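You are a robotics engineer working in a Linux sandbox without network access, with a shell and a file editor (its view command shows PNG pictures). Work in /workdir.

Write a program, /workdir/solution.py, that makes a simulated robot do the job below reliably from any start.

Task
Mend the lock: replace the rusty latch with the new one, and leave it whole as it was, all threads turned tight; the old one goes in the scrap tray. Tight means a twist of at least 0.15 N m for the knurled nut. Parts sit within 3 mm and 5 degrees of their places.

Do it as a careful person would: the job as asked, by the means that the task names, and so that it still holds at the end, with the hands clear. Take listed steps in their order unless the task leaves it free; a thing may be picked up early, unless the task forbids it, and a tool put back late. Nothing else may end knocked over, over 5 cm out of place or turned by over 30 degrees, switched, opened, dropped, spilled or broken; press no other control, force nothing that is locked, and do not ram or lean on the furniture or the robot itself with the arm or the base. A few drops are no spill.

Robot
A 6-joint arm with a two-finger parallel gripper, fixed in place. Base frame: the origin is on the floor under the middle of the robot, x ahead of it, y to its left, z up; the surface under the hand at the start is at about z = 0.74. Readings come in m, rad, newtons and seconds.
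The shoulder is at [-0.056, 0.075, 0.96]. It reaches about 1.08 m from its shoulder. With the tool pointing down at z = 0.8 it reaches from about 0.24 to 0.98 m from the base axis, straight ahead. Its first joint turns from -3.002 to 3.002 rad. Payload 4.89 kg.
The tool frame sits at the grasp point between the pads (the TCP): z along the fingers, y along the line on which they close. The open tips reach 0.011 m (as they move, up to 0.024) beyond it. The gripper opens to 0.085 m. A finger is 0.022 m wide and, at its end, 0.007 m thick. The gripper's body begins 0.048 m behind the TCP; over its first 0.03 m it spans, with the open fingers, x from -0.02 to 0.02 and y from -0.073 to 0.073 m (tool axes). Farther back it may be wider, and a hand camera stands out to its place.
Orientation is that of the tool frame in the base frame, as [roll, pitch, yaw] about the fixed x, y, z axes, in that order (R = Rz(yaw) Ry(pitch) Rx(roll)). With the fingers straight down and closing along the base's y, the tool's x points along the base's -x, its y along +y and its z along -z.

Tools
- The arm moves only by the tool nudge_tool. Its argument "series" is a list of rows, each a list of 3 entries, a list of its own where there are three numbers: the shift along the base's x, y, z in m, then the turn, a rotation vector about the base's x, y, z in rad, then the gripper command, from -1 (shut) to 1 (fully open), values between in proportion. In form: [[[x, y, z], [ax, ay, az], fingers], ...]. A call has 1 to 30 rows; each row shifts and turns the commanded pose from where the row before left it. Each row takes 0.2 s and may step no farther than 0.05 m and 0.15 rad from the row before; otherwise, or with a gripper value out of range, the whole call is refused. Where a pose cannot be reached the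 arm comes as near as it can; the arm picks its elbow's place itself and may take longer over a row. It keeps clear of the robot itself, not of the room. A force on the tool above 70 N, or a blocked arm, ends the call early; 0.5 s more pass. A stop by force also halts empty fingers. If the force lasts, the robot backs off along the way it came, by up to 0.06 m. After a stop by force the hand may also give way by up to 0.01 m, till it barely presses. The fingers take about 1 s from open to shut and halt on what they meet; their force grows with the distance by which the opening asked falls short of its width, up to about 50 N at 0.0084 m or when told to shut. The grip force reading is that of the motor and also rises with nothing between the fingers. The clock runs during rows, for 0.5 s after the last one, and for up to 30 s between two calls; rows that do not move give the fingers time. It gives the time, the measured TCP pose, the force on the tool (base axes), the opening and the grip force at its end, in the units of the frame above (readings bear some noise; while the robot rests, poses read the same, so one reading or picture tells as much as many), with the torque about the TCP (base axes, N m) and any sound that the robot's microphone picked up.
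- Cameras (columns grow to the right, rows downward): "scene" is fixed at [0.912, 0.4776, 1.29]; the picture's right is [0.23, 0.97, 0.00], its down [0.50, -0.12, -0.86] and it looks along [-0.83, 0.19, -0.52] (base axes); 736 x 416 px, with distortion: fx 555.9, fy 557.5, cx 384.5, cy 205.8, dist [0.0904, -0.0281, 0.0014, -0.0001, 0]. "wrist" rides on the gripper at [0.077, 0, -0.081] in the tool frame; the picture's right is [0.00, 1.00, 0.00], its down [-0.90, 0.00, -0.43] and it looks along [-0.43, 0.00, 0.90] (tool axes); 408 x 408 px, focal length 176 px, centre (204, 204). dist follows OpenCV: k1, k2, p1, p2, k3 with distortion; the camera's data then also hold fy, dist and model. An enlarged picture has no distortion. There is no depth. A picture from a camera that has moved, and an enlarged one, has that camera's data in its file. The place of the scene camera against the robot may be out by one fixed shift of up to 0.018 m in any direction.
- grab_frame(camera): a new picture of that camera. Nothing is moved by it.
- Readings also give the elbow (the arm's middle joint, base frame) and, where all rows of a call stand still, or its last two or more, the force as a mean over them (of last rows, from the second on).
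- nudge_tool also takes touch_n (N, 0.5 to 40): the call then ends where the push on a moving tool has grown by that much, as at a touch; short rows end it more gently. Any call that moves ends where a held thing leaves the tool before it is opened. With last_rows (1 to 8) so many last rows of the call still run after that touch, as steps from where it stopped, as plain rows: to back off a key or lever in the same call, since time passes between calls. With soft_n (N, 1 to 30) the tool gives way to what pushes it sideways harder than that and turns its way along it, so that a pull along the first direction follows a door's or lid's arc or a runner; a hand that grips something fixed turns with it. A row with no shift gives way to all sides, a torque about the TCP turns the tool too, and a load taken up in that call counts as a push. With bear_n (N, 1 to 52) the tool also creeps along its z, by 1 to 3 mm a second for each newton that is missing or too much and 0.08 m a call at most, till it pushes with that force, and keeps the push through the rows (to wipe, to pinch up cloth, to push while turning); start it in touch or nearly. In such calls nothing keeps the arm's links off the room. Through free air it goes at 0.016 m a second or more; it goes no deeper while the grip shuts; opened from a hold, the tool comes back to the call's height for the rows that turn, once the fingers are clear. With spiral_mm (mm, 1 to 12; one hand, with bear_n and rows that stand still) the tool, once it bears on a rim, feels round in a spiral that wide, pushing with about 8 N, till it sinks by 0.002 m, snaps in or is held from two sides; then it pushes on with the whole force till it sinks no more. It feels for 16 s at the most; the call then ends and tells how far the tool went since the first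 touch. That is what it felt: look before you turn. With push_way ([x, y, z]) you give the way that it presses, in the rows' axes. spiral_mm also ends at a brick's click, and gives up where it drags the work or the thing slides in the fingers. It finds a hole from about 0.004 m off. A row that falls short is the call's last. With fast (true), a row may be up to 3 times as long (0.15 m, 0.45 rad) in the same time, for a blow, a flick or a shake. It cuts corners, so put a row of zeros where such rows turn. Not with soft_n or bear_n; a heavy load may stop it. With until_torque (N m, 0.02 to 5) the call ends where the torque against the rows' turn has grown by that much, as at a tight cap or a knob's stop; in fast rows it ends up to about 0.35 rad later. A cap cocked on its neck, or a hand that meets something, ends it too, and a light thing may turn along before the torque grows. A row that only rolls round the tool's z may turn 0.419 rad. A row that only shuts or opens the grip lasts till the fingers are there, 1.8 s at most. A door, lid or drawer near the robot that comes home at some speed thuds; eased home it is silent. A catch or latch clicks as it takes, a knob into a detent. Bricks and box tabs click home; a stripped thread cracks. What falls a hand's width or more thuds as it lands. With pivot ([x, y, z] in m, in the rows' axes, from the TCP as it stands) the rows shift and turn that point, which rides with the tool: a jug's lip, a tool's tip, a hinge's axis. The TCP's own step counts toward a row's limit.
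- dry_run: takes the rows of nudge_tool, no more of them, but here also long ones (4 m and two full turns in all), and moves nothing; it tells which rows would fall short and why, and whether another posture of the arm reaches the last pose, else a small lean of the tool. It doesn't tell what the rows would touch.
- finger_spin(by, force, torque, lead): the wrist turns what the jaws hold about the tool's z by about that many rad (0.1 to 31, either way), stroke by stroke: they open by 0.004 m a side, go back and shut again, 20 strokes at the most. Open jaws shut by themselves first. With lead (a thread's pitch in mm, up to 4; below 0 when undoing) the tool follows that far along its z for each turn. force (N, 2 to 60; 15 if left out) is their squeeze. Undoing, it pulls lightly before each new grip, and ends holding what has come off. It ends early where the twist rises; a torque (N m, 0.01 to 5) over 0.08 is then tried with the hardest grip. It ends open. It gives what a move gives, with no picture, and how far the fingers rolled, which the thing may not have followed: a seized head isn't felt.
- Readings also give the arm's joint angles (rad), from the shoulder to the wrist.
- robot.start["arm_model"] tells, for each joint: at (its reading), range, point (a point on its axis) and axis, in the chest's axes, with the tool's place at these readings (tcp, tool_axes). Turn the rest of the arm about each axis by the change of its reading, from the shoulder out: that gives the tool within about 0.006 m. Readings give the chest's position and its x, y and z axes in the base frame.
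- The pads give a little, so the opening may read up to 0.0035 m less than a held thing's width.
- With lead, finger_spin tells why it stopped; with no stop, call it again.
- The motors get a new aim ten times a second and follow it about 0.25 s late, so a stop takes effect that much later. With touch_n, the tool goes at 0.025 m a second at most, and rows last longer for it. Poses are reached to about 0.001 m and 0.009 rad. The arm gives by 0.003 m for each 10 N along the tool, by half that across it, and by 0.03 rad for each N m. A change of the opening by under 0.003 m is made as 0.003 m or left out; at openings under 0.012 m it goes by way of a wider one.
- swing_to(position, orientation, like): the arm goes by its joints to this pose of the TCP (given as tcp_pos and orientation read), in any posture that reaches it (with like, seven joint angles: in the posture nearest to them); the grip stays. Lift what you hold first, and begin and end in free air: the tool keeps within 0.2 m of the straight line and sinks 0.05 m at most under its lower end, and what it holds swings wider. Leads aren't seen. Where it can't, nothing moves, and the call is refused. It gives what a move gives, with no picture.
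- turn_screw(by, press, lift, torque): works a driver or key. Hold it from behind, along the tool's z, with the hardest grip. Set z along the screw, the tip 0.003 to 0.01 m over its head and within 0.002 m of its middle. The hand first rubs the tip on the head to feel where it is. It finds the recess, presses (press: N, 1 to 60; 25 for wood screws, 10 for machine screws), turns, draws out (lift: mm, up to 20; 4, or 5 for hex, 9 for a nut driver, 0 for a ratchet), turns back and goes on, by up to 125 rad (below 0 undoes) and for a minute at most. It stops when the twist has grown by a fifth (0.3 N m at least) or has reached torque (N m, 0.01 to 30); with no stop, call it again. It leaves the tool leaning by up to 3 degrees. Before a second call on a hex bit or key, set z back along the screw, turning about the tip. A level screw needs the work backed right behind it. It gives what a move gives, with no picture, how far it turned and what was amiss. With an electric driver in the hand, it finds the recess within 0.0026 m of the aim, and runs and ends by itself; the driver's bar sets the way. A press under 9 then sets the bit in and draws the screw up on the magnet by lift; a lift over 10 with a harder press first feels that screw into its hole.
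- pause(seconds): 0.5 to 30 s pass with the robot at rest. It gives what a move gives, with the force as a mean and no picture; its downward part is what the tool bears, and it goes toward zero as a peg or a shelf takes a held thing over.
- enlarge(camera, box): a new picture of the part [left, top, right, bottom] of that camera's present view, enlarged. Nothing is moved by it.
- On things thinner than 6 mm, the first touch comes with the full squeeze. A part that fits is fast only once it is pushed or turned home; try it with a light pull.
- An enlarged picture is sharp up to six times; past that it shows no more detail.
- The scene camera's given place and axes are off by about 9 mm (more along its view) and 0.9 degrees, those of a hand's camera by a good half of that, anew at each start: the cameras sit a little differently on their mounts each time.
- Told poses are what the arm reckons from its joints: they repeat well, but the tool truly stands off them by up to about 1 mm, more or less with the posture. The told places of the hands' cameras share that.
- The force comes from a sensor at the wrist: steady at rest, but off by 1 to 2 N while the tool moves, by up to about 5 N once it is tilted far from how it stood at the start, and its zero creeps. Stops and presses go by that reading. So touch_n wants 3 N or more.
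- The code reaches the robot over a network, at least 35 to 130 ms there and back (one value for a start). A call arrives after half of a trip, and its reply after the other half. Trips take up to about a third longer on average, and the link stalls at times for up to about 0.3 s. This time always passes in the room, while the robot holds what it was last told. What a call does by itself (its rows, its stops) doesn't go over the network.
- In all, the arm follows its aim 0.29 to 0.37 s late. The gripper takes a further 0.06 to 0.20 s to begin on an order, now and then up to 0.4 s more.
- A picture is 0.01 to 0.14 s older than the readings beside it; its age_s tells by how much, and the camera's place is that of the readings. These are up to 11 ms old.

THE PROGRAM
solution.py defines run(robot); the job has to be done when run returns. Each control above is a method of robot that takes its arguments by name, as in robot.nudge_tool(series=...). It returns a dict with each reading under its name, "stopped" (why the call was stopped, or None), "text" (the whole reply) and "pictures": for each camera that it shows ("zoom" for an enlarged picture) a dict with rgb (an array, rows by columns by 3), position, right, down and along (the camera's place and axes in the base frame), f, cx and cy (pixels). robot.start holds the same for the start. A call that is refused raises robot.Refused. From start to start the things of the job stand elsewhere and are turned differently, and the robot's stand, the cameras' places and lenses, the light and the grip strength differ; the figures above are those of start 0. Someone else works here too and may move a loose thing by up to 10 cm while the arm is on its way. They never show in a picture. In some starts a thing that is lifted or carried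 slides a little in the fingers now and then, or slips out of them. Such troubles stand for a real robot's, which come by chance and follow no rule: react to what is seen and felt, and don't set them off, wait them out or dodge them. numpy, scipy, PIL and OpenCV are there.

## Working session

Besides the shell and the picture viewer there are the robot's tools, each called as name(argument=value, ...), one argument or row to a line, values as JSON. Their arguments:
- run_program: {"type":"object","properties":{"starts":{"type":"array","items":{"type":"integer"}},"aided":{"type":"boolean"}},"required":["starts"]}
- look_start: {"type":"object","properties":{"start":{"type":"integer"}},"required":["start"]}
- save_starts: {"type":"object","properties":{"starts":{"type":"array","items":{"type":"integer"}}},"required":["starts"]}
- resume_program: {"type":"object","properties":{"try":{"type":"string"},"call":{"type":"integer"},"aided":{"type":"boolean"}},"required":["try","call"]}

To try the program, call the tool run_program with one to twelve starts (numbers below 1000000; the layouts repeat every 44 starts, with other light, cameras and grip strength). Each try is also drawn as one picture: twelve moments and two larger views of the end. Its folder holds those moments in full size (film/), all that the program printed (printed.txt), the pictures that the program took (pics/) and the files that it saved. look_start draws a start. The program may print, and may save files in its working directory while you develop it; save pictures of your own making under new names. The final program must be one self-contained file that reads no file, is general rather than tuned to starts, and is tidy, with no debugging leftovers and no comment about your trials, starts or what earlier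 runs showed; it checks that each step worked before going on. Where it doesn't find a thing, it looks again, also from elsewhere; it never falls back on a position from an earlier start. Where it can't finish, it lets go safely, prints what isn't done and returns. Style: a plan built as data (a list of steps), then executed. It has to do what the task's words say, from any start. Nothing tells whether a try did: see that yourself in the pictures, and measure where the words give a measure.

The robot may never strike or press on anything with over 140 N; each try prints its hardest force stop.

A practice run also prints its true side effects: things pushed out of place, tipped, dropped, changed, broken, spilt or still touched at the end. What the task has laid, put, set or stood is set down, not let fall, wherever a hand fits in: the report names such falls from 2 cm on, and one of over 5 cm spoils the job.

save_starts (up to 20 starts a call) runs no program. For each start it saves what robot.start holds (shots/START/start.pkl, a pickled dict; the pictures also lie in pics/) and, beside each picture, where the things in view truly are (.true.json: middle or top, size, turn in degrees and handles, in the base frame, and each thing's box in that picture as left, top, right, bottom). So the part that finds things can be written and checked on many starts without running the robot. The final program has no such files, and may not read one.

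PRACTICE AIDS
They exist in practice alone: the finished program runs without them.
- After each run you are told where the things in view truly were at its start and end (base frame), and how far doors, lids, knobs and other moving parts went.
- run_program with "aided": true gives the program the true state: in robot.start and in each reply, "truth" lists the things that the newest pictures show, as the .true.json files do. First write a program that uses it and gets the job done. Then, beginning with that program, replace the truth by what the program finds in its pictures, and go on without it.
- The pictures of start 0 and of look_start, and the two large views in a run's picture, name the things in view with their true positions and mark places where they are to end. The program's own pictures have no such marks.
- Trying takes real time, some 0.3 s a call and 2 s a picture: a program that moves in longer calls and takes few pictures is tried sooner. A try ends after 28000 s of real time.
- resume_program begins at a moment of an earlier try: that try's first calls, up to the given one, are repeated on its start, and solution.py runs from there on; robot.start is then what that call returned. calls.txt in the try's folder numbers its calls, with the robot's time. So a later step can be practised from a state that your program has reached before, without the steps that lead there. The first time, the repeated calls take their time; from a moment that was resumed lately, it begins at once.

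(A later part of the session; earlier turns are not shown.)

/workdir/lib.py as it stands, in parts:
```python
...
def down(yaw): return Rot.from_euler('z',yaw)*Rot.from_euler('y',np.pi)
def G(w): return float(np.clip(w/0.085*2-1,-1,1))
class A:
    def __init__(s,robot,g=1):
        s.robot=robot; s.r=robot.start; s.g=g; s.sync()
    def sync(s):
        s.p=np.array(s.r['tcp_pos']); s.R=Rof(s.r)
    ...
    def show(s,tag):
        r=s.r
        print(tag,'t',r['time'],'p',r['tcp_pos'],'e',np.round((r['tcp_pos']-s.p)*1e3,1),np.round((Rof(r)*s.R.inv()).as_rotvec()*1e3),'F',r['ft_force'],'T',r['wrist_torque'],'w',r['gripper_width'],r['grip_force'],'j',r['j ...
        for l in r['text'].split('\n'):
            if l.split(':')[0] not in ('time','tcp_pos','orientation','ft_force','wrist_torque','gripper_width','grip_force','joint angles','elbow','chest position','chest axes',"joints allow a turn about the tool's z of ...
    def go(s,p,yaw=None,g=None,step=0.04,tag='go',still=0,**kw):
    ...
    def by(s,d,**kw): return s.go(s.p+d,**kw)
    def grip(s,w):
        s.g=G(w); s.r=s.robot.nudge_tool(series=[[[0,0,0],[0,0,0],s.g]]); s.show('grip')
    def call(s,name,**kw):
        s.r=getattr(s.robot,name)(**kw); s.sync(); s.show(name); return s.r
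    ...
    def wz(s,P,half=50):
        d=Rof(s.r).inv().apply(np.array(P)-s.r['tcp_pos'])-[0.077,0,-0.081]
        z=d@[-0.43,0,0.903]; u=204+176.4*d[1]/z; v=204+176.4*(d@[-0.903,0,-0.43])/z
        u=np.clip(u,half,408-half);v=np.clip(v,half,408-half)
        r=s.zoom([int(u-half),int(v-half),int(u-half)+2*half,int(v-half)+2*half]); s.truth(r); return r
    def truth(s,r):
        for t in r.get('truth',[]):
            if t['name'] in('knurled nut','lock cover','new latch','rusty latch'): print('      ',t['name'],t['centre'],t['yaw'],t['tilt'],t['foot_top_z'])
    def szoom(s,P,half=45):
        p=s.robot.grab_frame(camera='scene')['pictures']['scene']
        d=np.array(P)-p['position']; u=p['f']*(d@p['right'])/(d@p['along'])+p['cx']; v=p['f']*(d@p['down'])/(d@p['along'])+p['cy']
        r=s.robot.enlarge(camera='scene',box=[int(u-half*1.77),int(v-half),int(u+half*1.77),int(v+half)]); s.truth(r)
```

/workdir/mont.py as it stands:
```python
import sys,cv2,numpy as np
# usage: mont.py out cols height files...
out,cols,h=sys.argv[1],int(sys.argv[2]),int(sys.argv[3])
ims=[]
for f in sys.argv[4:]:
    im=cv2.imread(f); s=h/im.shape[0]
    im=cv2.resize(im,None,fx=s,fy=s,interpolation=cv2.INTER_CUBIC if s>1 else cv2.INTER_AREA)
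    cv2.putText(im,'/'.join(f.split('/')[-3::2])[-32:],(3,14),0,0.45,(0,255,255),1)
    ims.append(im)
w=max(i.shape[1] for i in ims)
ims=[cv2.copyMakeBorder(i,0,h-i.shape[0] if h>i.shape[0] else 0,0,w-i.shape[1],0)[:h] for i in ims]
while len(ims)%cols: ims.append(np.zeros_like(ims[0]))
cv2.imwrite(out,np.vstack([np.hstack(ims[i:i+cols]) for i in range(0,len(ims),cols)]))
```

View /workdir/pics/m.png

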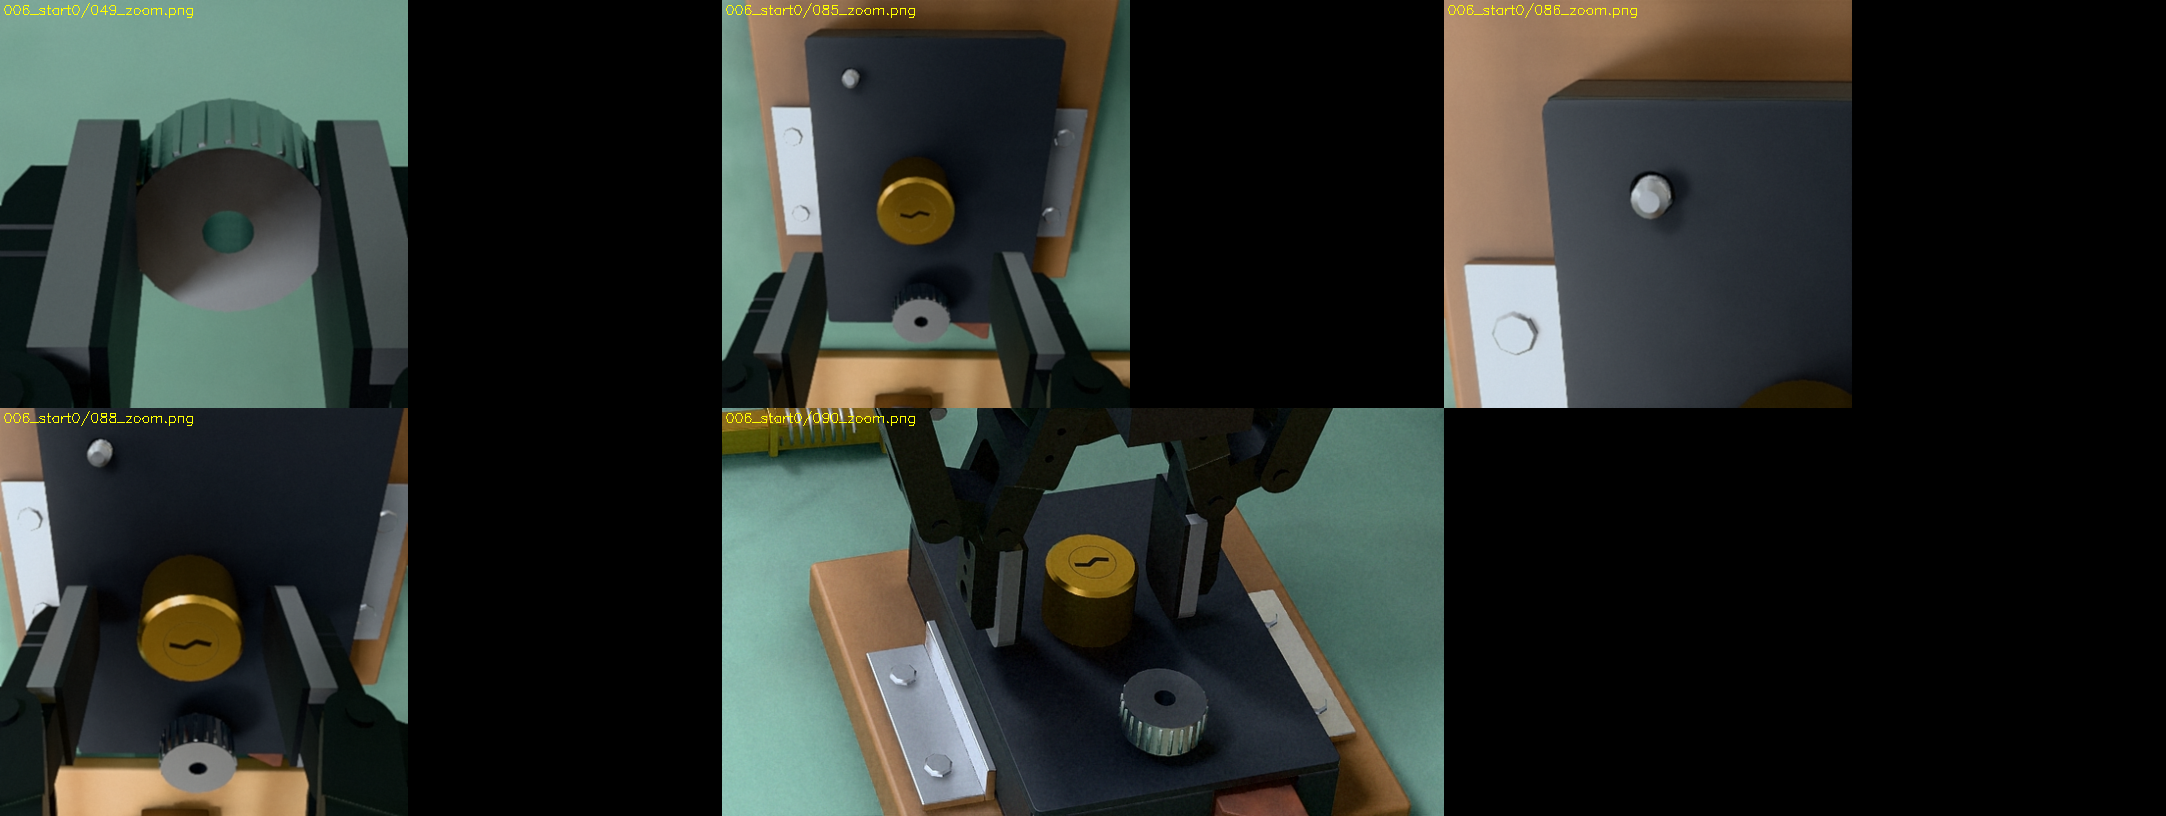

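```bash
cd /workdir; grep -n spin runs/006_start0/calls.txt; cat > body.py <<'E'
def run(robot):
    a=A(robot,G(0.032))
    a.call('finger_spin',by=-31,force=15,lead=-1.0)
    a.g=-1
    a.by([0,0,0.03])
    a.go([0.42,0.50,0.85],0)
    a.go([0.42,0.50,0.775],0)
    a.by([0,0,-0.02],touch_n=4,step=0.002)
    a.grip(0.045); a.by([0,0,0.09])
    a.go([0.403,0.692,0.86],0)
    a.wz([0.405,0.70,0.785],80)
    a.go([0.403,0.692,0.812],0,step=0.01)
    a.grip(0)
    a.wz([0.39,0.70,0.785],130)
    a.by([0,0,0.012],step=0.003)
    a.by([0,0,0.04],step=0.01)
    a.wz([0.39,0.70,0.837],130)
    a.go([0.52,0.52,0.86],0)
    a.wz([0.51,0.53,0.837],130)
    a.go([0.52,0.52,0.78],0)
    a.by([0,0,-0.02],touch_n=4,step=0.002)
    a.grip(0.085); a.by([0,0,0.09])
    a.wz([0.52,0.53,0.74],70)
    a.go([0.47,0.70,0.86],0)
    a.wz([0.42,0.70,0.775],90)
    a.wz([0.38,0.715,0.775],40)
    a.wz([0.45,0.715,0.775],40)
    a.go([0.42,0.63,0.85],np.pi/2)
    a.wz([0.42,0.70,0.775],70)
    a.go([0.42,0.77,0.85],np.pi/2)
    a.wz([0.42,0.70,0.775],100)
    a.go([0.36,0.71,0.85],np.pi)
    a.wz([0.42,0.70,0.775],100)
    a.szoom([0.405,0.70,0.785])
E
cat lib.py body.py > solution.py
```

```text
29:29 65.4 s finger_spin
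31:31 126.2 s finger_spin
33:33 187.0 s finger_spin
35:35 218.6 s finger_spin
61:61 315.2 s finger_spin
62:62 391.7 s finger_spin
```

resume_program(
  try="006_start0",
  call=62,
  aided=true,
)

```text
start 0: the program ran to its end; ended at 466 s after 34 calls; force stops 0; side effects: none; picture: runs/007_start0/film.png
truly, at the start (base frame, m): new latch middle [0.25, 0.624, 0.748], turned -95.0 degrees; lock cover middle [0.405, 0.7, 0.794], turned 0.0 degrees; knurled nut middle [0.358, 0.672, 0.791], turned 0.0 degrees; knurled nut middle [0.449, 0.697, 0.791], turned 0.0 degrees; rusty latch middle [0.426, 0.719, 0.769], turned 0.0 degrees; scrap tray top [0.054, 0.583, 0.744], turned -46.0 degrees; scrap tray middle [0.054, 0.583, 0.751], turned -46.0 degrees
truly, at the end (base frame, m): new latch middle [0.25, 0.624, 0.748], turned -95.0 degrees; lock cover middle [0.521, 0.526, 0.752], turned 0.0 degrees; knurled nut middle [0.36, 0.501, 0.746], turned -180.0 degrees; knurled nut middle [0.419, 0.5, 0.746], turned 180.0 degrees; rusty latch middle [0.426, 0.719, 0.769], turned 0.0 degrees; scrap tray top [0.054, 0.583, 0.744], turned -46.0 degrees; leaflet middle [0.186, 0.936, 0.873], turned 20.0 degrees; parts board middle [0.655, 0.74, 0.767], turned 0.0 degrees; leather sole middle [0.655, 0.799, 0.779], turned 0.0 degrees; scrap tray middle [0.054, 0.583, 0.751], turned -46.0 degrees
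8] -95.0 0 [0.74, 0.757]
       lock cover [0.521, 0.526, 0.752] 0.0 0 [0.74, 0.764]
       knurled nut [0.36, 0.501, 0.746] -180.0 0 [0.74, 0.753]
       knurled nut [0.419, 0.5, 0.746] 180.0 0 [0.74, 0.753]
       rusty latch [0.426, 0.719, 0.769] 0.0 0 [0.761, 0.778]
       new latch [0.25, 0.624, 0.748] -95.0 0 [0.74, 0.757]
       lock cover [0.521, 0.526, 0.752] 0.0 0 [0.74, 0.764]
       knurled nut [0.36, 0.501, 0.746] -180.0 0 [0.74, 0.753]
       knurled nut [0.419, 0.5, 0.746] 180.0 0 [0.74, 0.753]
       rusty latch [0.426, 0.719, 0.769] 0.0 0 [0.761, 0.778]
       new latch [0.25, 0.624, 0.748] -95.0 0 [0.74, 0.757]
       lock cover [0.521, 0.526, 0.752] 0.0 0 [0.74, 0.764]
       knurled nut [0.36, 0.501, 0.746] -180.0 0 [0.74, 0.753]
       knurled nut [0.419, 0.5, 0.746] 180.0 0 [0.74, 0.753]
       rusty latch [0.426, 0.719, 0.769] 0.0 0 [0.761, 0.778]
go t 460.4 p [0.4196, 0.6302, 0.8497] e [-0.4  0.2 -0.3] [ 3. -2. -1.] F [0.5, 0.0, 0.3] T [0.01, 0.09, 0.0] w 0.0852 0.1 j -0.702
       new latch [0.25, 0.624, 0.748] -95.0 0 [0.74, 0.757]
       lock cover [0.521, 0.526, 0.752] 0.0 0 [0.74, 0.764]
       knurled nut [0.36, 0.501, 0.746] -180.0 0 [0.74, 0.753]
       knurled nut [0.419, 0.5, 0.746] 180.0 0 [0.74, 0.753]
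       rusty latch [0.426, 0.719, 0.769] 0.0 0 [0.761, 0.778]
go t 462.8 p [0.4199, 0.7695, 0.8499] e [-0.1 -0.5 -0.1] [ 3. -2. -3.] F [0.7, 0.0, -0.2] T [-0.01, 0.12, 0.0] w 0.0852 0.1 j -0.593
       new latch [0.25, 0.624, 0.748] -95.0 0 [0.74, 0.757]
       lock cover [0.521, 0.526, 0.752] 0.0 0 [0.74, 0.764]
       knurled nut [0.36, 0.501, 0.746] -180.0 0 [0.74, 0.753]
       knurled nut [0.419, 0.5, 0.746] 180.0 0 [0.74, 0.753]
       rusty latch [0.426, 0.719, 0.769] 0.0 0 [0.761, 0.778]
go t 466.1 p [0.3604, 0.7104, 0.8491] e [ 0.4  0.4 -0.9] [2. 0. 4.] F [0.6, 0.3, 0.2] T [-0.02, 0.12, 0.01] w 0.0852 0.0 j -2.15
       new latch [0.25, 0.624, 0.748] -95.0 0 [0.74, 0.757]
       lock cover [0.521, 0.526, 0.752] 0.0 0 [0.74, 0.764]
       knurled nut [0.36, 0.501, 0.746] -180.0 0 [0.74, 0.753]
       knurled nut [0.419, 0.5, 0.746] 180.0 0 [0.74, 0.753]
       rusty latch [0.426, 0.719, 0.769] 0.0 0 [0.761, 0.778]
       new latch [0.25, 0.624, 0.748] -95.0 0 [0.74, 0.757]
       lock cover [0.521, 0.526, 0.752] 0.0 0 [0.74, 0.764]
       knurled nut [0.36, 0.501, 0.746] -180.0 0 [0.74, 0.753]
       knurled nut [0.419, 0.5, 0.746] 180.0 0 [0.74, 0.753]
       rusty latch [0.426, 0.719, 0.769] 0.0 0 [0.761, 0.778]
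```

```bash
cd /workdir; R=$(ls -d runs/* | tail -1); echo $R; grep -v "^      " $R/printed.txt | cut -c1-200 | head -50; P=$R/pics; python3 mont.py pics/m.png 3 560 $(ls $P/*zoom.png | head -4);  python3 mont.py pics/m2.png 3 560 $(ls $P/*zoom.png | tail -n +5 | head -6)
```

```text
runs/007_start0
finger_spin t 423.1 p [0.4484, 0.6977, 0.8219] e [0. 0. 0.] [0. 0. 0.] F [1.2, -0.2, -0.5] T [0.03, 0.19, -0.01] w 0.0208 49.9 j -2.597
    > fingers rolled: -6.283
    > strokes: 3
    > stopped: it has come off its thread and is still held
go t 423.9 p [0.4484, 0.6975, 0.852] e [ 0.  -0.2  0.1] [-2. -1.  0.] F [0.7, -0.4, -0.2] T [0.07, 0.11, -0.02] w 0.0208 50.4 j -2.597
go t 430.0 p [0.4187, 0.5006, 0.85] e [-1.3  0.6  0. ] [-4. -0.  4.] F [0.3, 0.2, -0.1] T [-0.03, 0.09, -0.01] w 0.0208 49.7 j 0.726
go t 431.1 p [0.4188, 0.5002, 0.7743] e [-1.2  0.2 -0.7] [-4. -0.  4.] F [0.6, 0.2, -0.3] T [-0.02, 0.1, 0.0] w 0.0208 49.4 j 0.726
go t 432.9 p [0.4187, 0.5003, 0.7677] e [-1.3  0.3  0. ] [-2. -0.  4.] F [0.9, 0.2, 0.4] T [-0.01, 0.14, 0.0] w 0.0208 49.6 j 0.726
    > stopped in row 7: the force on the tool changed by as much as was asked; the commanded pose now lies on the row's line, as far along as the tool got
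grip t 434.2 p [0.4187, 0.5003, 0.7677] e [-1.3  0.3  0. ] [-2. -0.  4.] F [0.9, 0.0, 0.3] T [0.0, 0.17, -0.01] w 0.0448 0.1 j 0.726
    > mean force: [0.8, 0.02, 0.51]
go t 435.5 p [0.4187, 0.5004, 0.8573] e [-1.3  0.4 -0.4] [-2. -0.  4.] F [0.7, -0.2, 0.1] T [0.05, 0.1, -0.02] w 0.0448 0.1 j 0.726
go t 438.0 p [0.4027, 0.6919, 0.8597] e [-0.3 -0.1 -0.3] [-2. -0.  4.] F [0.8, -0.3, -0.4] T [0.06, 0.11, 0.0] w 0.0448 0.0 j 0.934
go t 439.9 p [0.403, 0.6919, 0.812] e [ 0.  -0.1  0. ] [-4. -0.  4.] F [0.4, -0.1, 0.2] T [0.04, 0.1, 0.0] w 0.0448 0.2 j 0.934
grip t 441.3 p [0.4028, 0.6933, 0.8125] e [-0.2  1.3  0.5] [-1. -0.  4.] F [0.5, 4.3, 0.5] T [0.1, -0.03, -0.02] w 0.026 50.3 j 0.934
    > mean force: [0.65, 2.93, 0.29]
go t 443.0 p [0.4031, 0.692, 0.8228] e [ 0.1  0.  -1.2] [-4. -0.  4.] F [0.3, 0.0, -2.9] T [-0.01, 0.06, -0.03] w 0.026 50.0 j 0.934
go t 445.5 p [0.4019, 0.6924, 0.8637] e [-1.1  0.4 -0.3] [-4. -0.  4.] F [0.7, -0.3, -2.9] T [0.04, 0.12, 0.0] w 0.026 49.6 j 0.934
go t 447.6 p [0.5195, 0.52, 0.8598] e [-0.5  0.  -0.2] [-4. -0.  4.] F [0.6, 0.6, -2.5] T [-0.08, 0.12, 0.0] w 0.026 49.2 j 0.649
go t 448.7 p [0.5199, 0.5205, 0.7801] e [-0.1  0.5  0.1] [-2. -0.  4.] F [0.7, 0.1, -3.1] T [-0.04, 0.11, -0.01] w 0.026 50.4 j 0.651
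go t 450.7 p [0.519, 0.5202, 0.7705] e [-1.   0.2  0. ] [-4. -0.  4.] F [0.3, -0.2, -2.9] T [0.01, 0.06, 0.01] w 0.026 50.0 j 0.651
    > stopped in row 7: the force on the tool changed by as much as was asked; the commanded pose now lies on the row's line, as far along as the tool got
grip t 452.4 p [0.5192, 0.5204, 0.7708] e [-0.8  0.4  0.3] [-2. -0.  4.] F [0.4, -0.2, 0.2] T [0.02, 0.07, 0.01] w 0.0852 0.1 j 0.651
    > mean force: [0.37, -0.28, -0.14]
go t 453.6 p [0.5189, 0.5202, 0.8607] e [-1.1  0.2  0.2] [-2. -0.  4.] F [0.4, 0.3, -0.1] T [-0.03, 0.07, -0.02] w 0.0852 0.1 j 0.651
go t 456.2 p [0.4697, 0.6998, 0.8597] e [-0.3 -0.2 -0.3] [-2. -0.  4.] F [0.6, 0.3, 0.2] T [-0.05, 0.09, 0.0] w 0.0852 0.0 j 0.873
go t 460.4 p [0.4196, 0.6302, 0.8497] e [-0.4  0.2 -0.3] [ 3. -2. -1.] F [0.5, 0.0, 0.3] T [0.01, 0.09, 0.0] w 0.0852 0.1 j -0.702
go t 462.8 p [0.4199, 0.7695, 0.8499] e [-0.1 -0.5 -0.1] [ 3. -2. -3.] F [0.7, 0.0, -0.2] T [-0.01, 0.12, 0.0] w 0.0852 0.1 j -0.593
go t 466.1 p [0.3604, 0.7104, 0.8491] e [ 0.4  0.4 -0.9] [2. 0. 4.] F [0.6, 0.3, 0.2] T [-0.02, 0.12, 0.01] w 0.0852 0.0 j -2.15
```

View /workdir/pics/m.png

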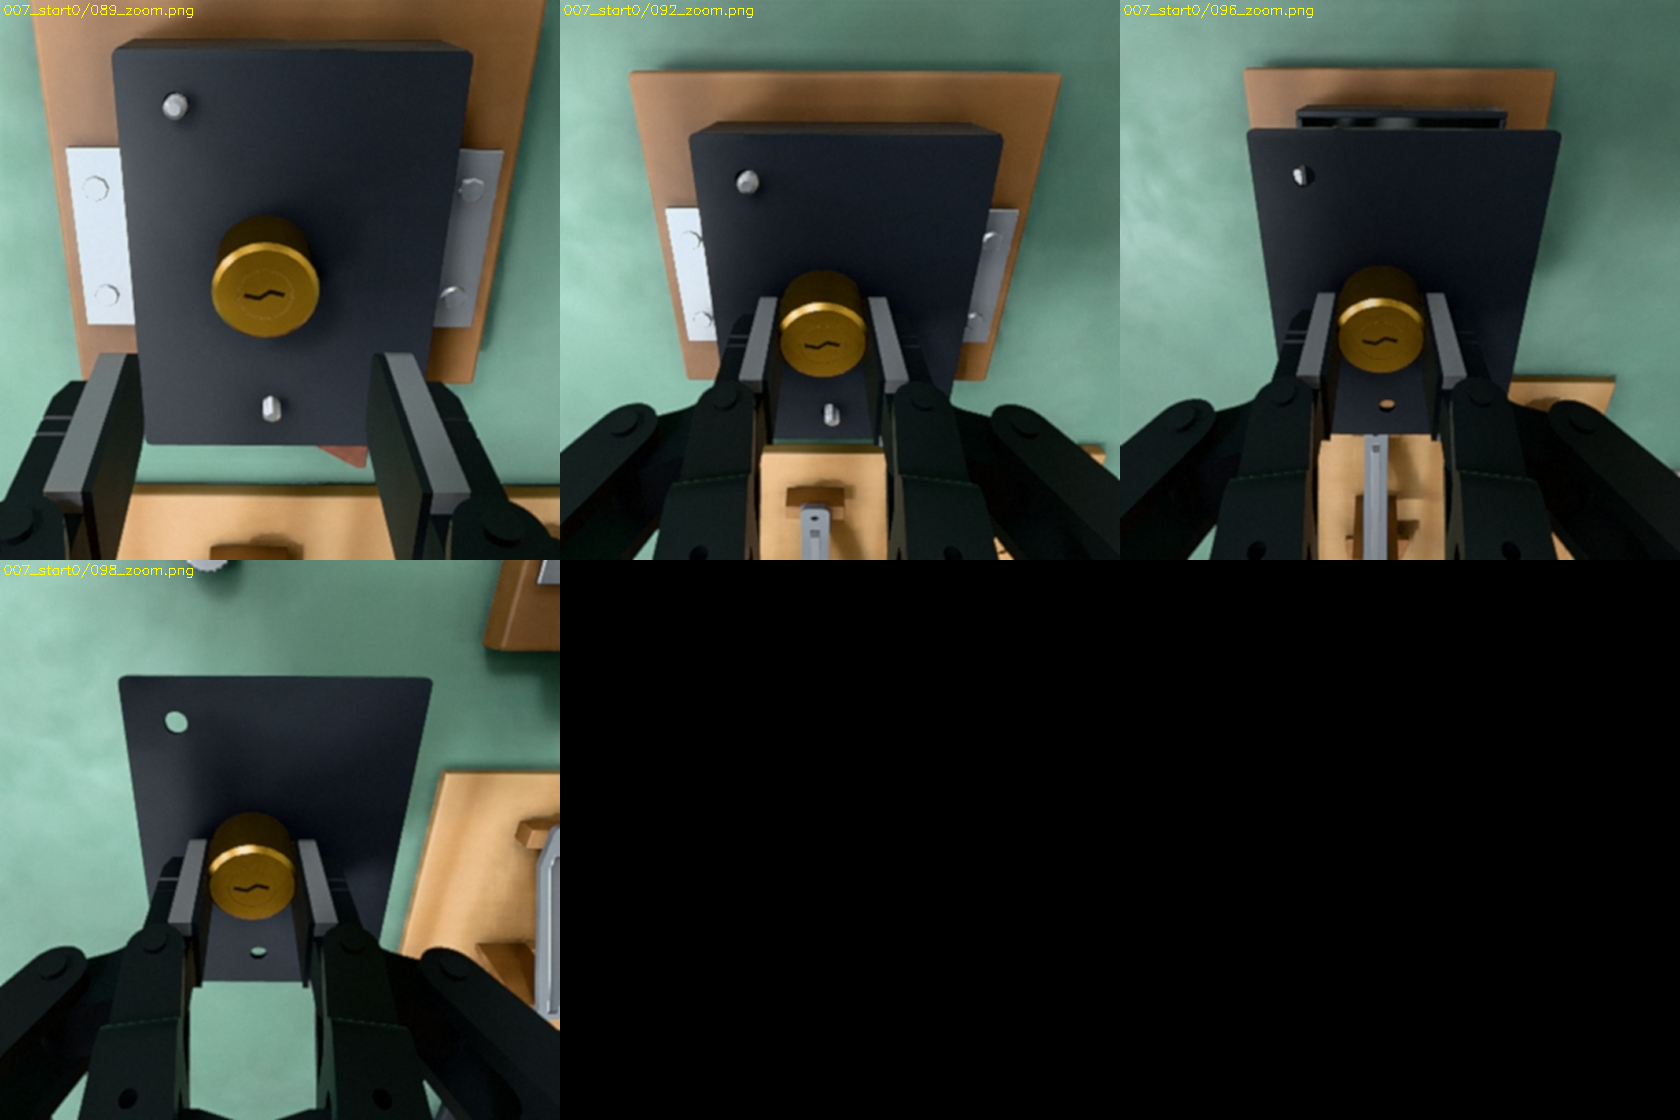

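View /workdir/pics/m2.png

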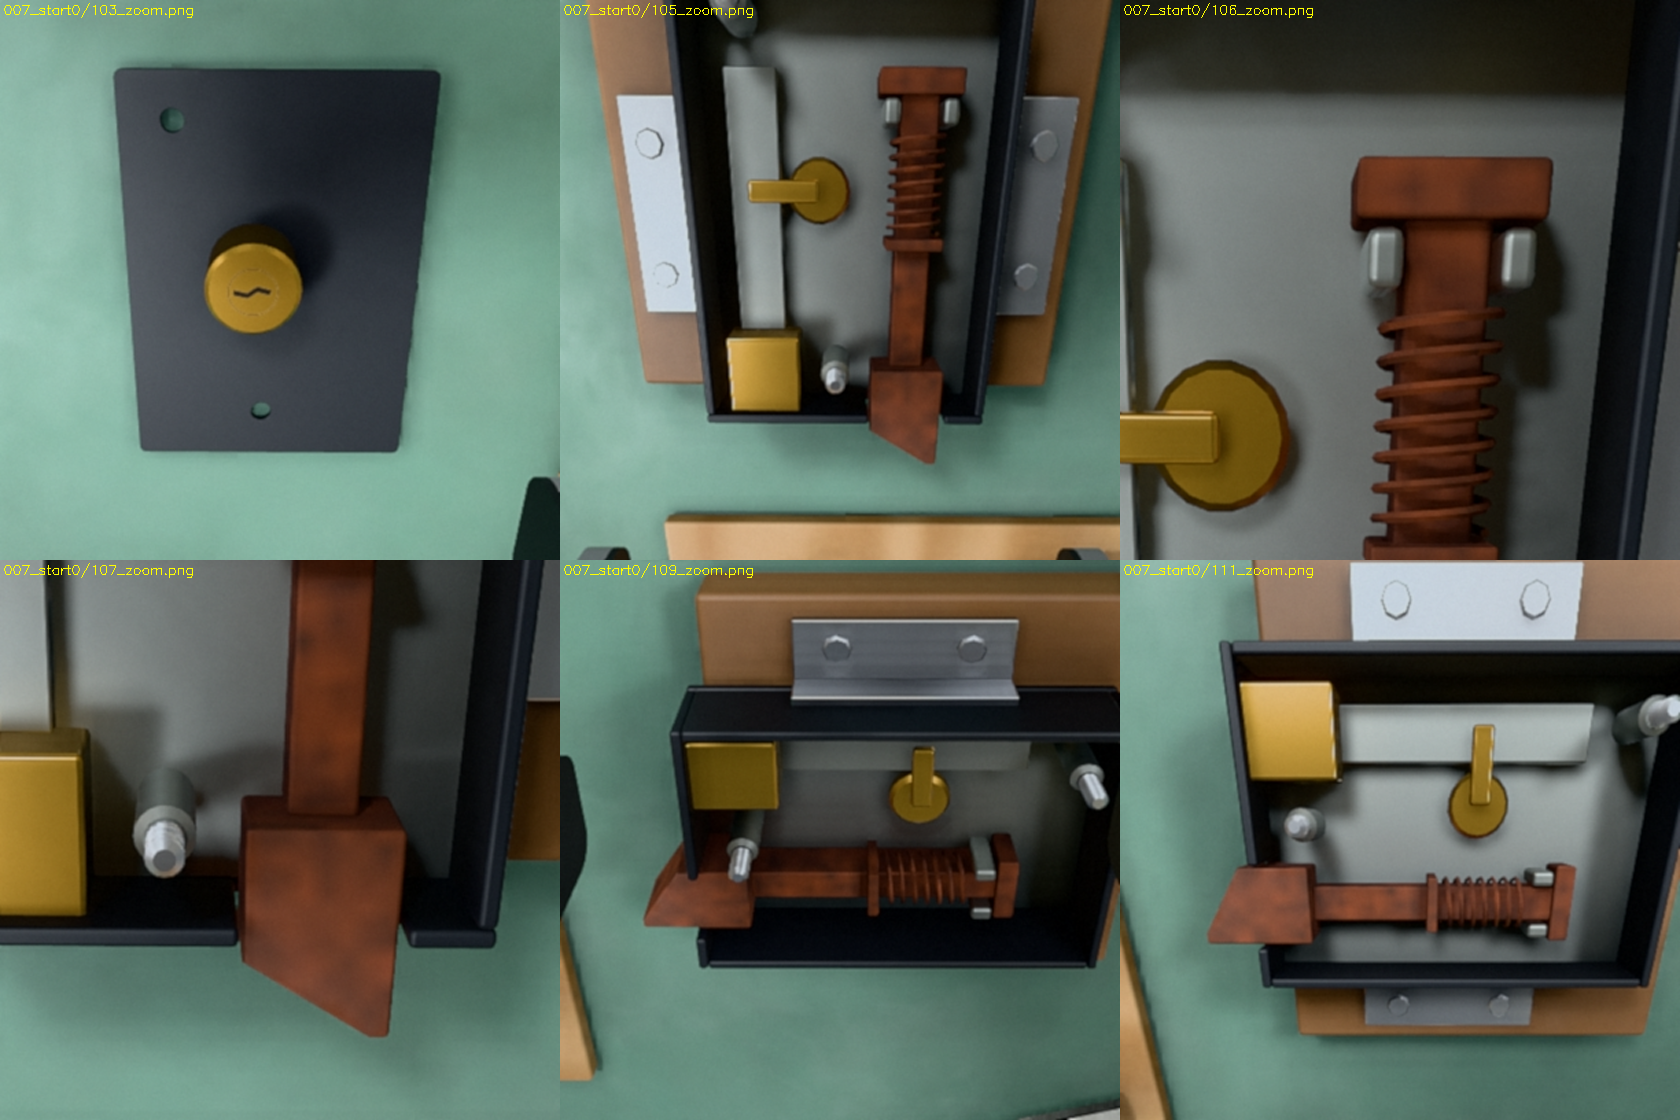

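```bash
cd /workdir; tail -3 runs/007_start0/calls.txt; python3 - <<'E'
import re
s=open('lib.py').read()
s=s.replace("""        for t in r.get('truth',[]):
            if t['name'] in('knurled nut','lock cover','new latch','rusty latch'): print('      ',t['name'],t['centre'],t['yaw'],t['tilt'],t['foot_top_z'])""","""        print('      ',[(t['name'][:5],t['centre'],t['yaw'],t['tilt']) for t in r.get('truth',[]) if t['name'] in s.names])""")
s=s.replace("s.g=g; s.sync()","s.g=g; s.sync(); s.names=('knurled nut','lock cover','new latch','rusty latch')")
s=s.replace("print('    >',l)","print('    >',l[:110]) if not l.startswith('mean') else None")
open('lib.py','w').write(s)
E
cat > body.py <<'E'
def run(robot):
    a=A(robot,G(0.018)); a.names=('new latch','rusty latch')
    a.go([0.432,0.719,0.85],0)
    a.go([0.432,0.719,0.805],0,step=0.01)
    a.wz([0.42,0.719,0.775],70)
    a.go([0.432,0.719,0.789],0,step=0.002,touch_n=5)
    a.wz([0.42,0.719,0.775],70)
    a.szoom([0.42,0.71,0.785],30)
    a.grip(0)
    a.by([0,0,0.03],step=0.004)
    a.by([0,0,0.02],step=0.01)
    a.wz(a.p+[-0.02,0,-0.02],90)
    a.go([0.25,0.5,0.84],0)
    a.wz(a.p+[-0.02,0,-0.02],90)
    a.go([0.058,0.579,0.82],np.radians(-46))
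    a.go([0.058,0.579,0.785],np.radians(-46))
    a.by([0,0,-0.02],touch_n=4,step=0.002)
    a.grip(0.03); a.by([0,0,0.08])
    a.wz([0.054,0.583,0.75],110)
    y=np.radians(-95); p=np.array([0.25+0.006*np.cos(y),0.624+0.006*np.sin(y),0.84])
    a.go(p,y)
    a.wz([0.25,0.624,0.748],80)
    a.go(p+[0,0,-0.072],y,step=0.01)
    a.wz([0.25,0.624,0.748],100)
    a.grip(0)
    a.by([0,0,0.08],step=0.01)
    a.wz(a.p+[-0.02*np.cos(y),-0.02*np.sin(y),-0.02],90)
    a.go([0.47,0.66,0.85],0)
    a.wz([0.42,0.719,0.775],110)
    a.go([0.432,0.719,0.82],0)
    a.wz([0.42,0.719,0.79],90)
E
cat lib.py body.py > solution.py
```

```text
94 466.2 s enlarge
95 466.2 s grab_frame
96 466.4 s enlarge
```

resume_program(
  try="007_start0",
  call=96,
  aided=true,
)

```text
start 0: the program ran to its end; ended at 505 s after 30 calls; force stops 0; side effects: new latch is still touched; picture: runs/008_start0/film.png
truly, at the start (base frame, m): new latch middle [0.25, 0.624, 0.748], turned -95.0 degrees; lock cover middle [0.405, 0.7, 0.794], turned 0.0 degrees; knurled nut middle [0.358, 0.672, 0.791], turned 0.0 degrees; knurled nut middle [0.449, 0.697, 0.791], turned 0.0 degrees; rusty latch middle [0.426, 0.719, 0.769], turned 0.0 degrees; scrap tray top [0.054, 0.583, 0.744], turned -46.0 degrees; scrap tray middle [0.054, 0.583, 0.751], turned -46.0 degrees
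truly, at the end (base frame, m): new latch middle [0.426, 0.717, 0.801], turned 0.0 degrees; lock cover middle [0.521, 0.526, 0.752], turned 0.0 degrees; knurled nut middle [0.36, 0.501, 0.746], turned -180.0 degrees; knurled nut middle [0.419, 0.5, 0.746], turned 180.0 degrees; rusty latch middle [0.053, 0.583, 0.752], turned -46.0 degrees; parts board middle [0.655, 0.74, 0.767], turned 0.0 degrees; leather sole middle [0.655, 0.799, 0.779], turned 0.0 degrees; leaflet middle [0.186, 0.936, 0.873], turned 20.0 degrees; scrap tray middle [0.054, 0.583, 0.751], turned -46.0 degrees
 5. -4.] F [0.6, 0.0, -1.5] T [0.01, 0.1, -0.02] w 0.01 49.4 j 0.929
       [('new l', [0.25, 0.624, 0.748], -95.0, 0), ('rusty', [0.426, 0.718, 0.819], 0.0, 0)]
go t 484.6 p [0.2497, 0.4983, 0.8395] e [-0.3 -1.7 -0.5] [ 1.  5. -4.] F [0.4, -0.2, -1.1] T [0.01, 0.09, -0.02] w 0.01 49.1 j 0.955
       [('new l', [0.25, 0.624, 0.748], -95.0, 0), ('rusty', [0.243, 0.498, 0.82], 0.0, 0)]
go t 486.8 p [0.0578, 0.5782, 0.8194] e [-0.2 -0.8 -0.6] [ 5. -1. -2.] F [0.8, -0.5, -1.1] T [0.1, 0.13, 0.01] w 0.01 49.6 j 2.145
go t 487.6 p [0.0578, 0.5775, 0.7841] e [-0.2 -1.5 -0.9] [5. 0. 0.] F [1.4, 0.2, -1.1] T [-0.04, 0.2, 0.03] w 0.01 49.4 j 2.143
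go t 490.1 p [0.058, 0.5773, 0.7719] e [ 0.  -1.7  0. ] [5. 0. 0.] F [0.5, 0.0, 0.1] T [0.01, 0.07, 0.02] w 0.01 50.0 j 2.143
    > stopped in row 10: the force on the tool changed by as much as was asked; the commanded pose now lies on the r
grip t 491.4 p [0.058, 0.5773, 0.7719] e [ 0.  -1.7  0. ] [5. 0. 0.] F [0.4, -0.2, 0.3] T [0.03, 0.08, 0.02] w 0.03 0.0 j 2.143
go t 492.4 p [0.0578, 0.5773, 0.8524] e [-0.2 -1.7  0.5] [7. 2. 0.] F [0.7, -0.1, 0.1] T [0.03, 0.11, -0.02] w 0.03 0.0 j 2.143
       [('new l', [0.25, 0.624, 0.748], -95.0, 0), ('rusty', [0.053, 0.583, 0.752], -46.0, 0)]
go t 494.5 p [0.2501, 0.6165, 0.8397] e [ 0.6 -1.5 -0.3] [-2.  4. -2.] F [0.2, 0.2, 0.7] T [-0.04, 0.02, 0.01] w 0.03 0.1 j 2.721
       [('new l', [0.25, 0.624, 0.748], -95.0, 0), ('rusty', [0.053, 0.583, 0.752], -46.0, 0)]
go t 496.8 p [0.2498, 0.6164, 0.768] e [ 0.3 -1.6  0. ] [-2.  2. -1.] F [0.5, -0.3, 0.1] T [0.07, 0.08, 0.02] w 0.03 0.0 j 2.719
       [('new l', [0.25, 0.624, 0.748], -95.0, 0), ('rusty', [0.053, 0.583, 0.752], -46.0, 0)]
grip t 498.3 p [0.2498, 0.6164, 0.768] e [ 0.3 -1.6  0. ] [-2.  2. -9.] F [0.3, -1.0, 0.4] T [0.14, 0.08, 0.03] w 0.01 50.3 j 2.728
go t 500.6 p [0.2496, 0.6165, 0.8481] e [ 0.1 -1.5  0.1] [-2.  2. -9.] F [0.8, -0.1, -1.3] T [0.0, 0.14, -0.01] w 0.01 49.9 j 2.728
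       [('new l', [0.251, 0.623, 0.828], -96.0, 0), ('rusty', [0.053, 0.583, 0.752], -46.0, 0)]
go t 503.9 p [0.4709, 0.6584, 0.8507] e [ 0.9 -1.6  0.7] [ 2.  2. -5.] F [0.4, -0.4, -1.0] T [0.06, 0.06, 0.02] w 0.01 49.9 j 0.845
       [('new l', [0.464, 0.658, 0.831], 0.0, 0), ('rusty', [0.053, 0.583, 0.752], -46.0, 0)]
go t 505.0 p [0.4326, 0.7172, 0.8205] e [ 0.6 -1.8  0.5] [ 2. -0. -7.] F [0.5, 0.1, -0.8] T [0.03, 0.08, 0.01] w 0.01 50.0 j 0.932
       [('new l', [0.426, 0.717, 0.801], 0.0, 0), ('rusty', [0.053, 0.583, 0.752], -46.0, 0)]
```

```bash
cd /workdir; R=$(ls -d runs/* | tail -1); echo $R; tail -1 $R/calls.txt; cat $R/printed.txt | cut -c1-170 | head -22; P=$R/pics; python3 mont.py pics/m.png 4 408 $(ls $P/*zoom.png)
```

```text
runs/008_start0
126 505.1 s enlarge
go t 472.9 p [0.4323, 0.7175, 0.8498] e [ 0.3 -1.5 -0.2] [-1.  5. -4.] F [0.6, -0.1, 0.4] T [0.01, 0.08, -0.02] w 0.0184 0.2 j 0.929
go t 474.6 p [0.4325, 0.7173, 0.8042] e [ 0.5 -1.7 -0.8] [-1.  5. -4.] F [0.2, 0.3, 0.6] T [-0.02, 0.03, 0.02] w 0.0184 0.1 j 0.929
       [('new l', [0.25, 0.624, 0.748], -95.0, 0), ('rusty', [0.426, 0.719, 0.769], 0.0, 0)]
go t 477.2 p [0.4322, 0.7178, 0.7886] e [ 0.2 -1.2 -0.4] [-1.  5. -4.] F [0.5, -0.1, 0.3] T [0.0, 0.09, 0.0] w 0.0184 0.0 j 0.929
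       [('new l', [0.25, 0.624, 0.748], -95.0, 0), ('rusty', [0.426, 0.719, 0.769], 0.0, 0)]
       [('new l', [0.25, 0.624, 0.748], -95.0, 0), ('rusty', [0.426, 0.719, 0.769], 0.0, 0)]
grip t 478.8 p [0.4323, 0.7185, 0.7889] e [ 0.3 -0.5 -0.1] [ 4.  5. -2.] F [0.7, 3.2, 0.2] T [-0.01, 0.02, 0.06] w 0.01 50.5 j 0.927
go t 481.1 p [0.4325, 0.718, 0.8183] e [ 0.5 -1.  -0.7] [ 1.  5. -4.] F [0.3, 0.3, -1.4] T [-0.04, 0.04, -0.03] w 0.01 49.6 j 0.929
go t 482.3 p [0.4325, 0.7177, 0.8386] e [ 0.5 -1.3 -0.4] [ 1.  5. -4.] F [0.6, 0.0, -1.5] T [0.01, 0.1, -0.02] w 0.01 49.4 j 0.929
       [('new l', [0.25, 0.624, 0.748], -95.0, 0), ('rusty', [0.426, 0.718, 0.819], 0.0, 0)]
go t 484.6 p [0.2497, 0.4983, 0.8395] e [-0.3 -1.7 -0.5] [ 1.  5. -4.] F [0.4, -0.2, -1.1] T [0.01, 0.09, -0.02] w 0.01 49.1 j 0.955
       [('new l', [0.25, 0.624, 0.748], -95.0, 0), ('rusty', [0.243, 0.498, 0.82], 0.0, 0)]
go t 486.8 p [0.0578, 0.5782, 0.8194] e [-0.2 -0.8 -0.6] [ 5. -1. -2.] F [0.8, -0.5, -1.1] T [0.1, 0.13, 0.01] w 0.01 49.6 j 2.145
go t 487.6 p [0.0578, 0.5775, 0.7841] e [-0.2 -1.5 -0.9] [5. 0. 0.] F [1.4, 0.2, -1.1] T [-0.04, 0.2, 0.03] w 0.01 49.4 j 2.143
go t 490.1 p [0.058, 0.5773, 0.7719] e [ 0.  -1.7  0. ] [5. 0. 0.] F [0.5, 0.0, 0.1] T [0.01, 0.07, 0.02] w 0.01 50.0 j 2.143
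    > stopped in row 10: the force on the tool changed by as much as was asked; the commanded pose now lies on the r
grip t 491.4 p [0.058, 0.5773, 0.7719] e [ 0.  -1.7  0. ] [5. 0. 0.] F [0.4, -0.2, 0.3] T [0.03, 0.08, 0.02] w 0.03 0.0 j 2.143
go t 492.4 p [0.0578, 0.5773, 0.8524] e [-0.2 -1.7  0.5] [7. 2. 0.] F [0.7, -0.1, 0.1] T [0.03, 0.11, -0.02] w 0.03 0.0 j 2.143
       [('new l', [0.25, 0.624, 0.748], -95.0, 0), ('rusty', [0.053, 0.583, 0.752], -46.0, 0)]
go t 494.5 p [0.2501, 0.6165, 0.8397] e [ 0.6 -1.5 -0.3] [-2.  4. -2.] F [0.2, 0.2, 0.7] T [-0.04, 0.02, 0.01] w 0.03 0.1 j 2.721
       [('new l', [0.25, 0.624, 0.748], -95.0, 0), ('rusty', [0.053, 0.583, 0.752], -46.0, 0)]
go t 496.8 p [0.2498, 0.6164, 0.768] e [ 0.3 -1.6  0. ] [-2.  2. -1.] F [0.5, -0.3, 0.1] T [0.07, 0.08, 0.02] w 0.03 0.0 j 2.719
```

View /workdir/pics/m.png

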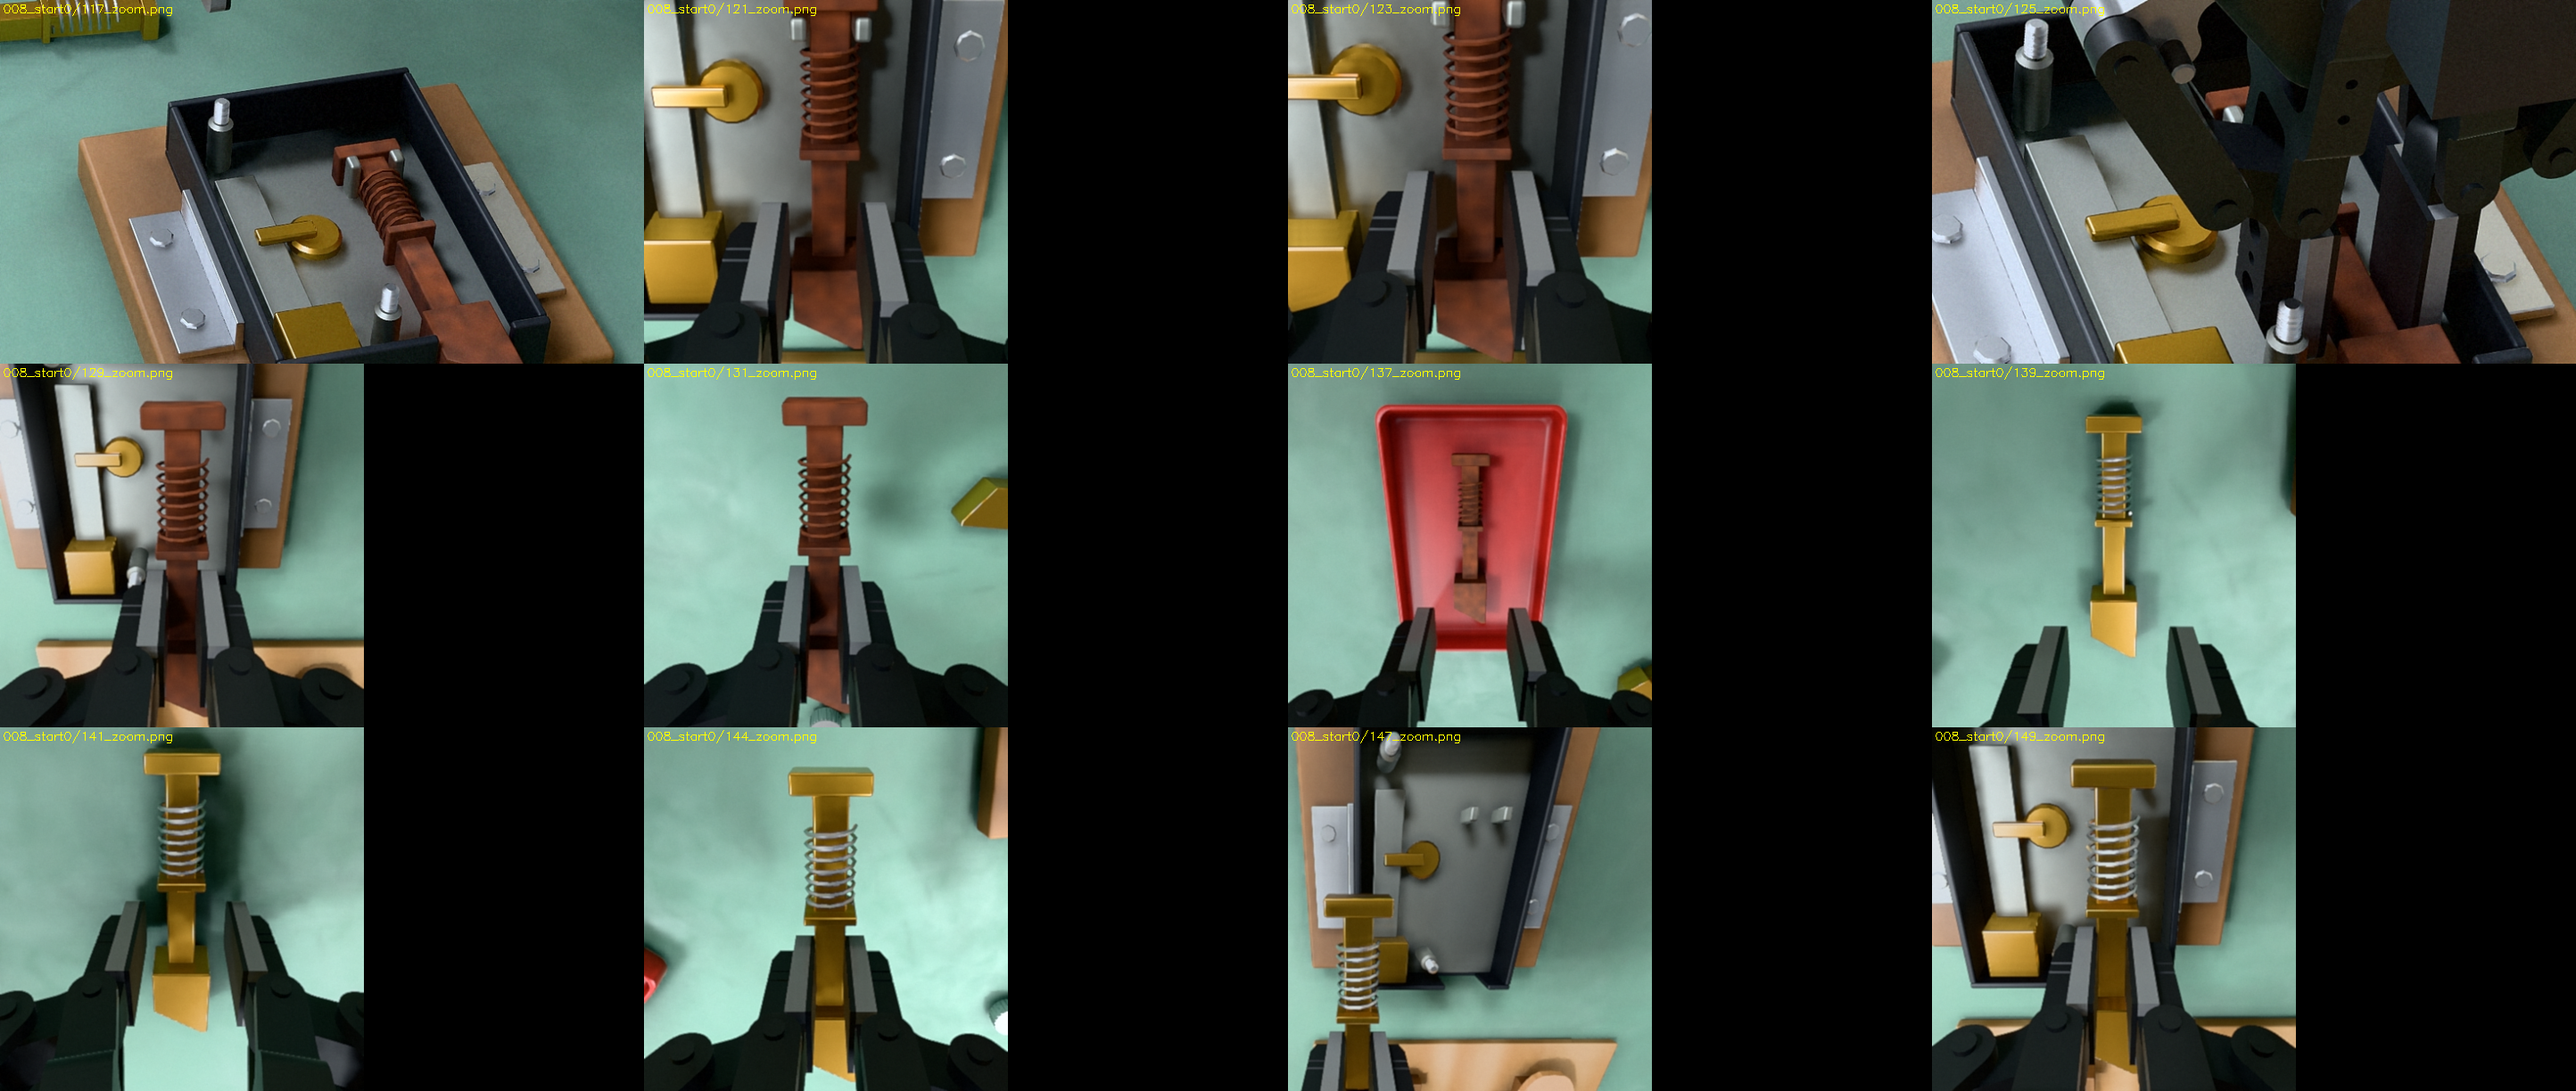

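```bash
cd /workdir; cat > body.py <<'E'
def run(robot):
    a=A(robot,-1); a.names=('new latch',)
    a.go([0.432,0.719,0.84],0)
    for i in range(2):
        a.go([0.40,0.60,0.86]); a.go([0.432,0.719,0.84])
    for i in range(2):
        a.go([0.432,0.719,0.84],1.5); a.go([0.432,0.719,0.84],0)
    for i in range(2):
        a.go([0.40,0.60,0.86],1.5); a.go([0.432,0.719,0.84],0)
    a.call('pause',seconds=1)
    for i in range(2):
        a.r=robot.swing_to(position=[0.432,0.719,0.83+0.003*i],orientation=[np.pi,0,np.pi]); a.p=np.array([0.432,0.719,0.83+0.003*i]); a.R=down(0); a.show('swing')
    for dx,dy in [(0,0),(0,1),(0,2),(0,3),(0,-1),(0,-2),(0,-3),(1,0),(2,0),(3,0),(-1,0),(-2,0),(-3,0)]:
        a.go([0.432+dx*1e-3,0.719+dy*1e-3,0.809],0,tag='hover %d %d'%(dx,dy))
        a.by([0,0,-0.024],step=0.002,touch_n=10,tag='  down')
        a.by([0,0,0.809-a.p[2]],step=0.005,tag='  up')
E
cat lib.py body.py > solution.py
```

```text
(no output)
```

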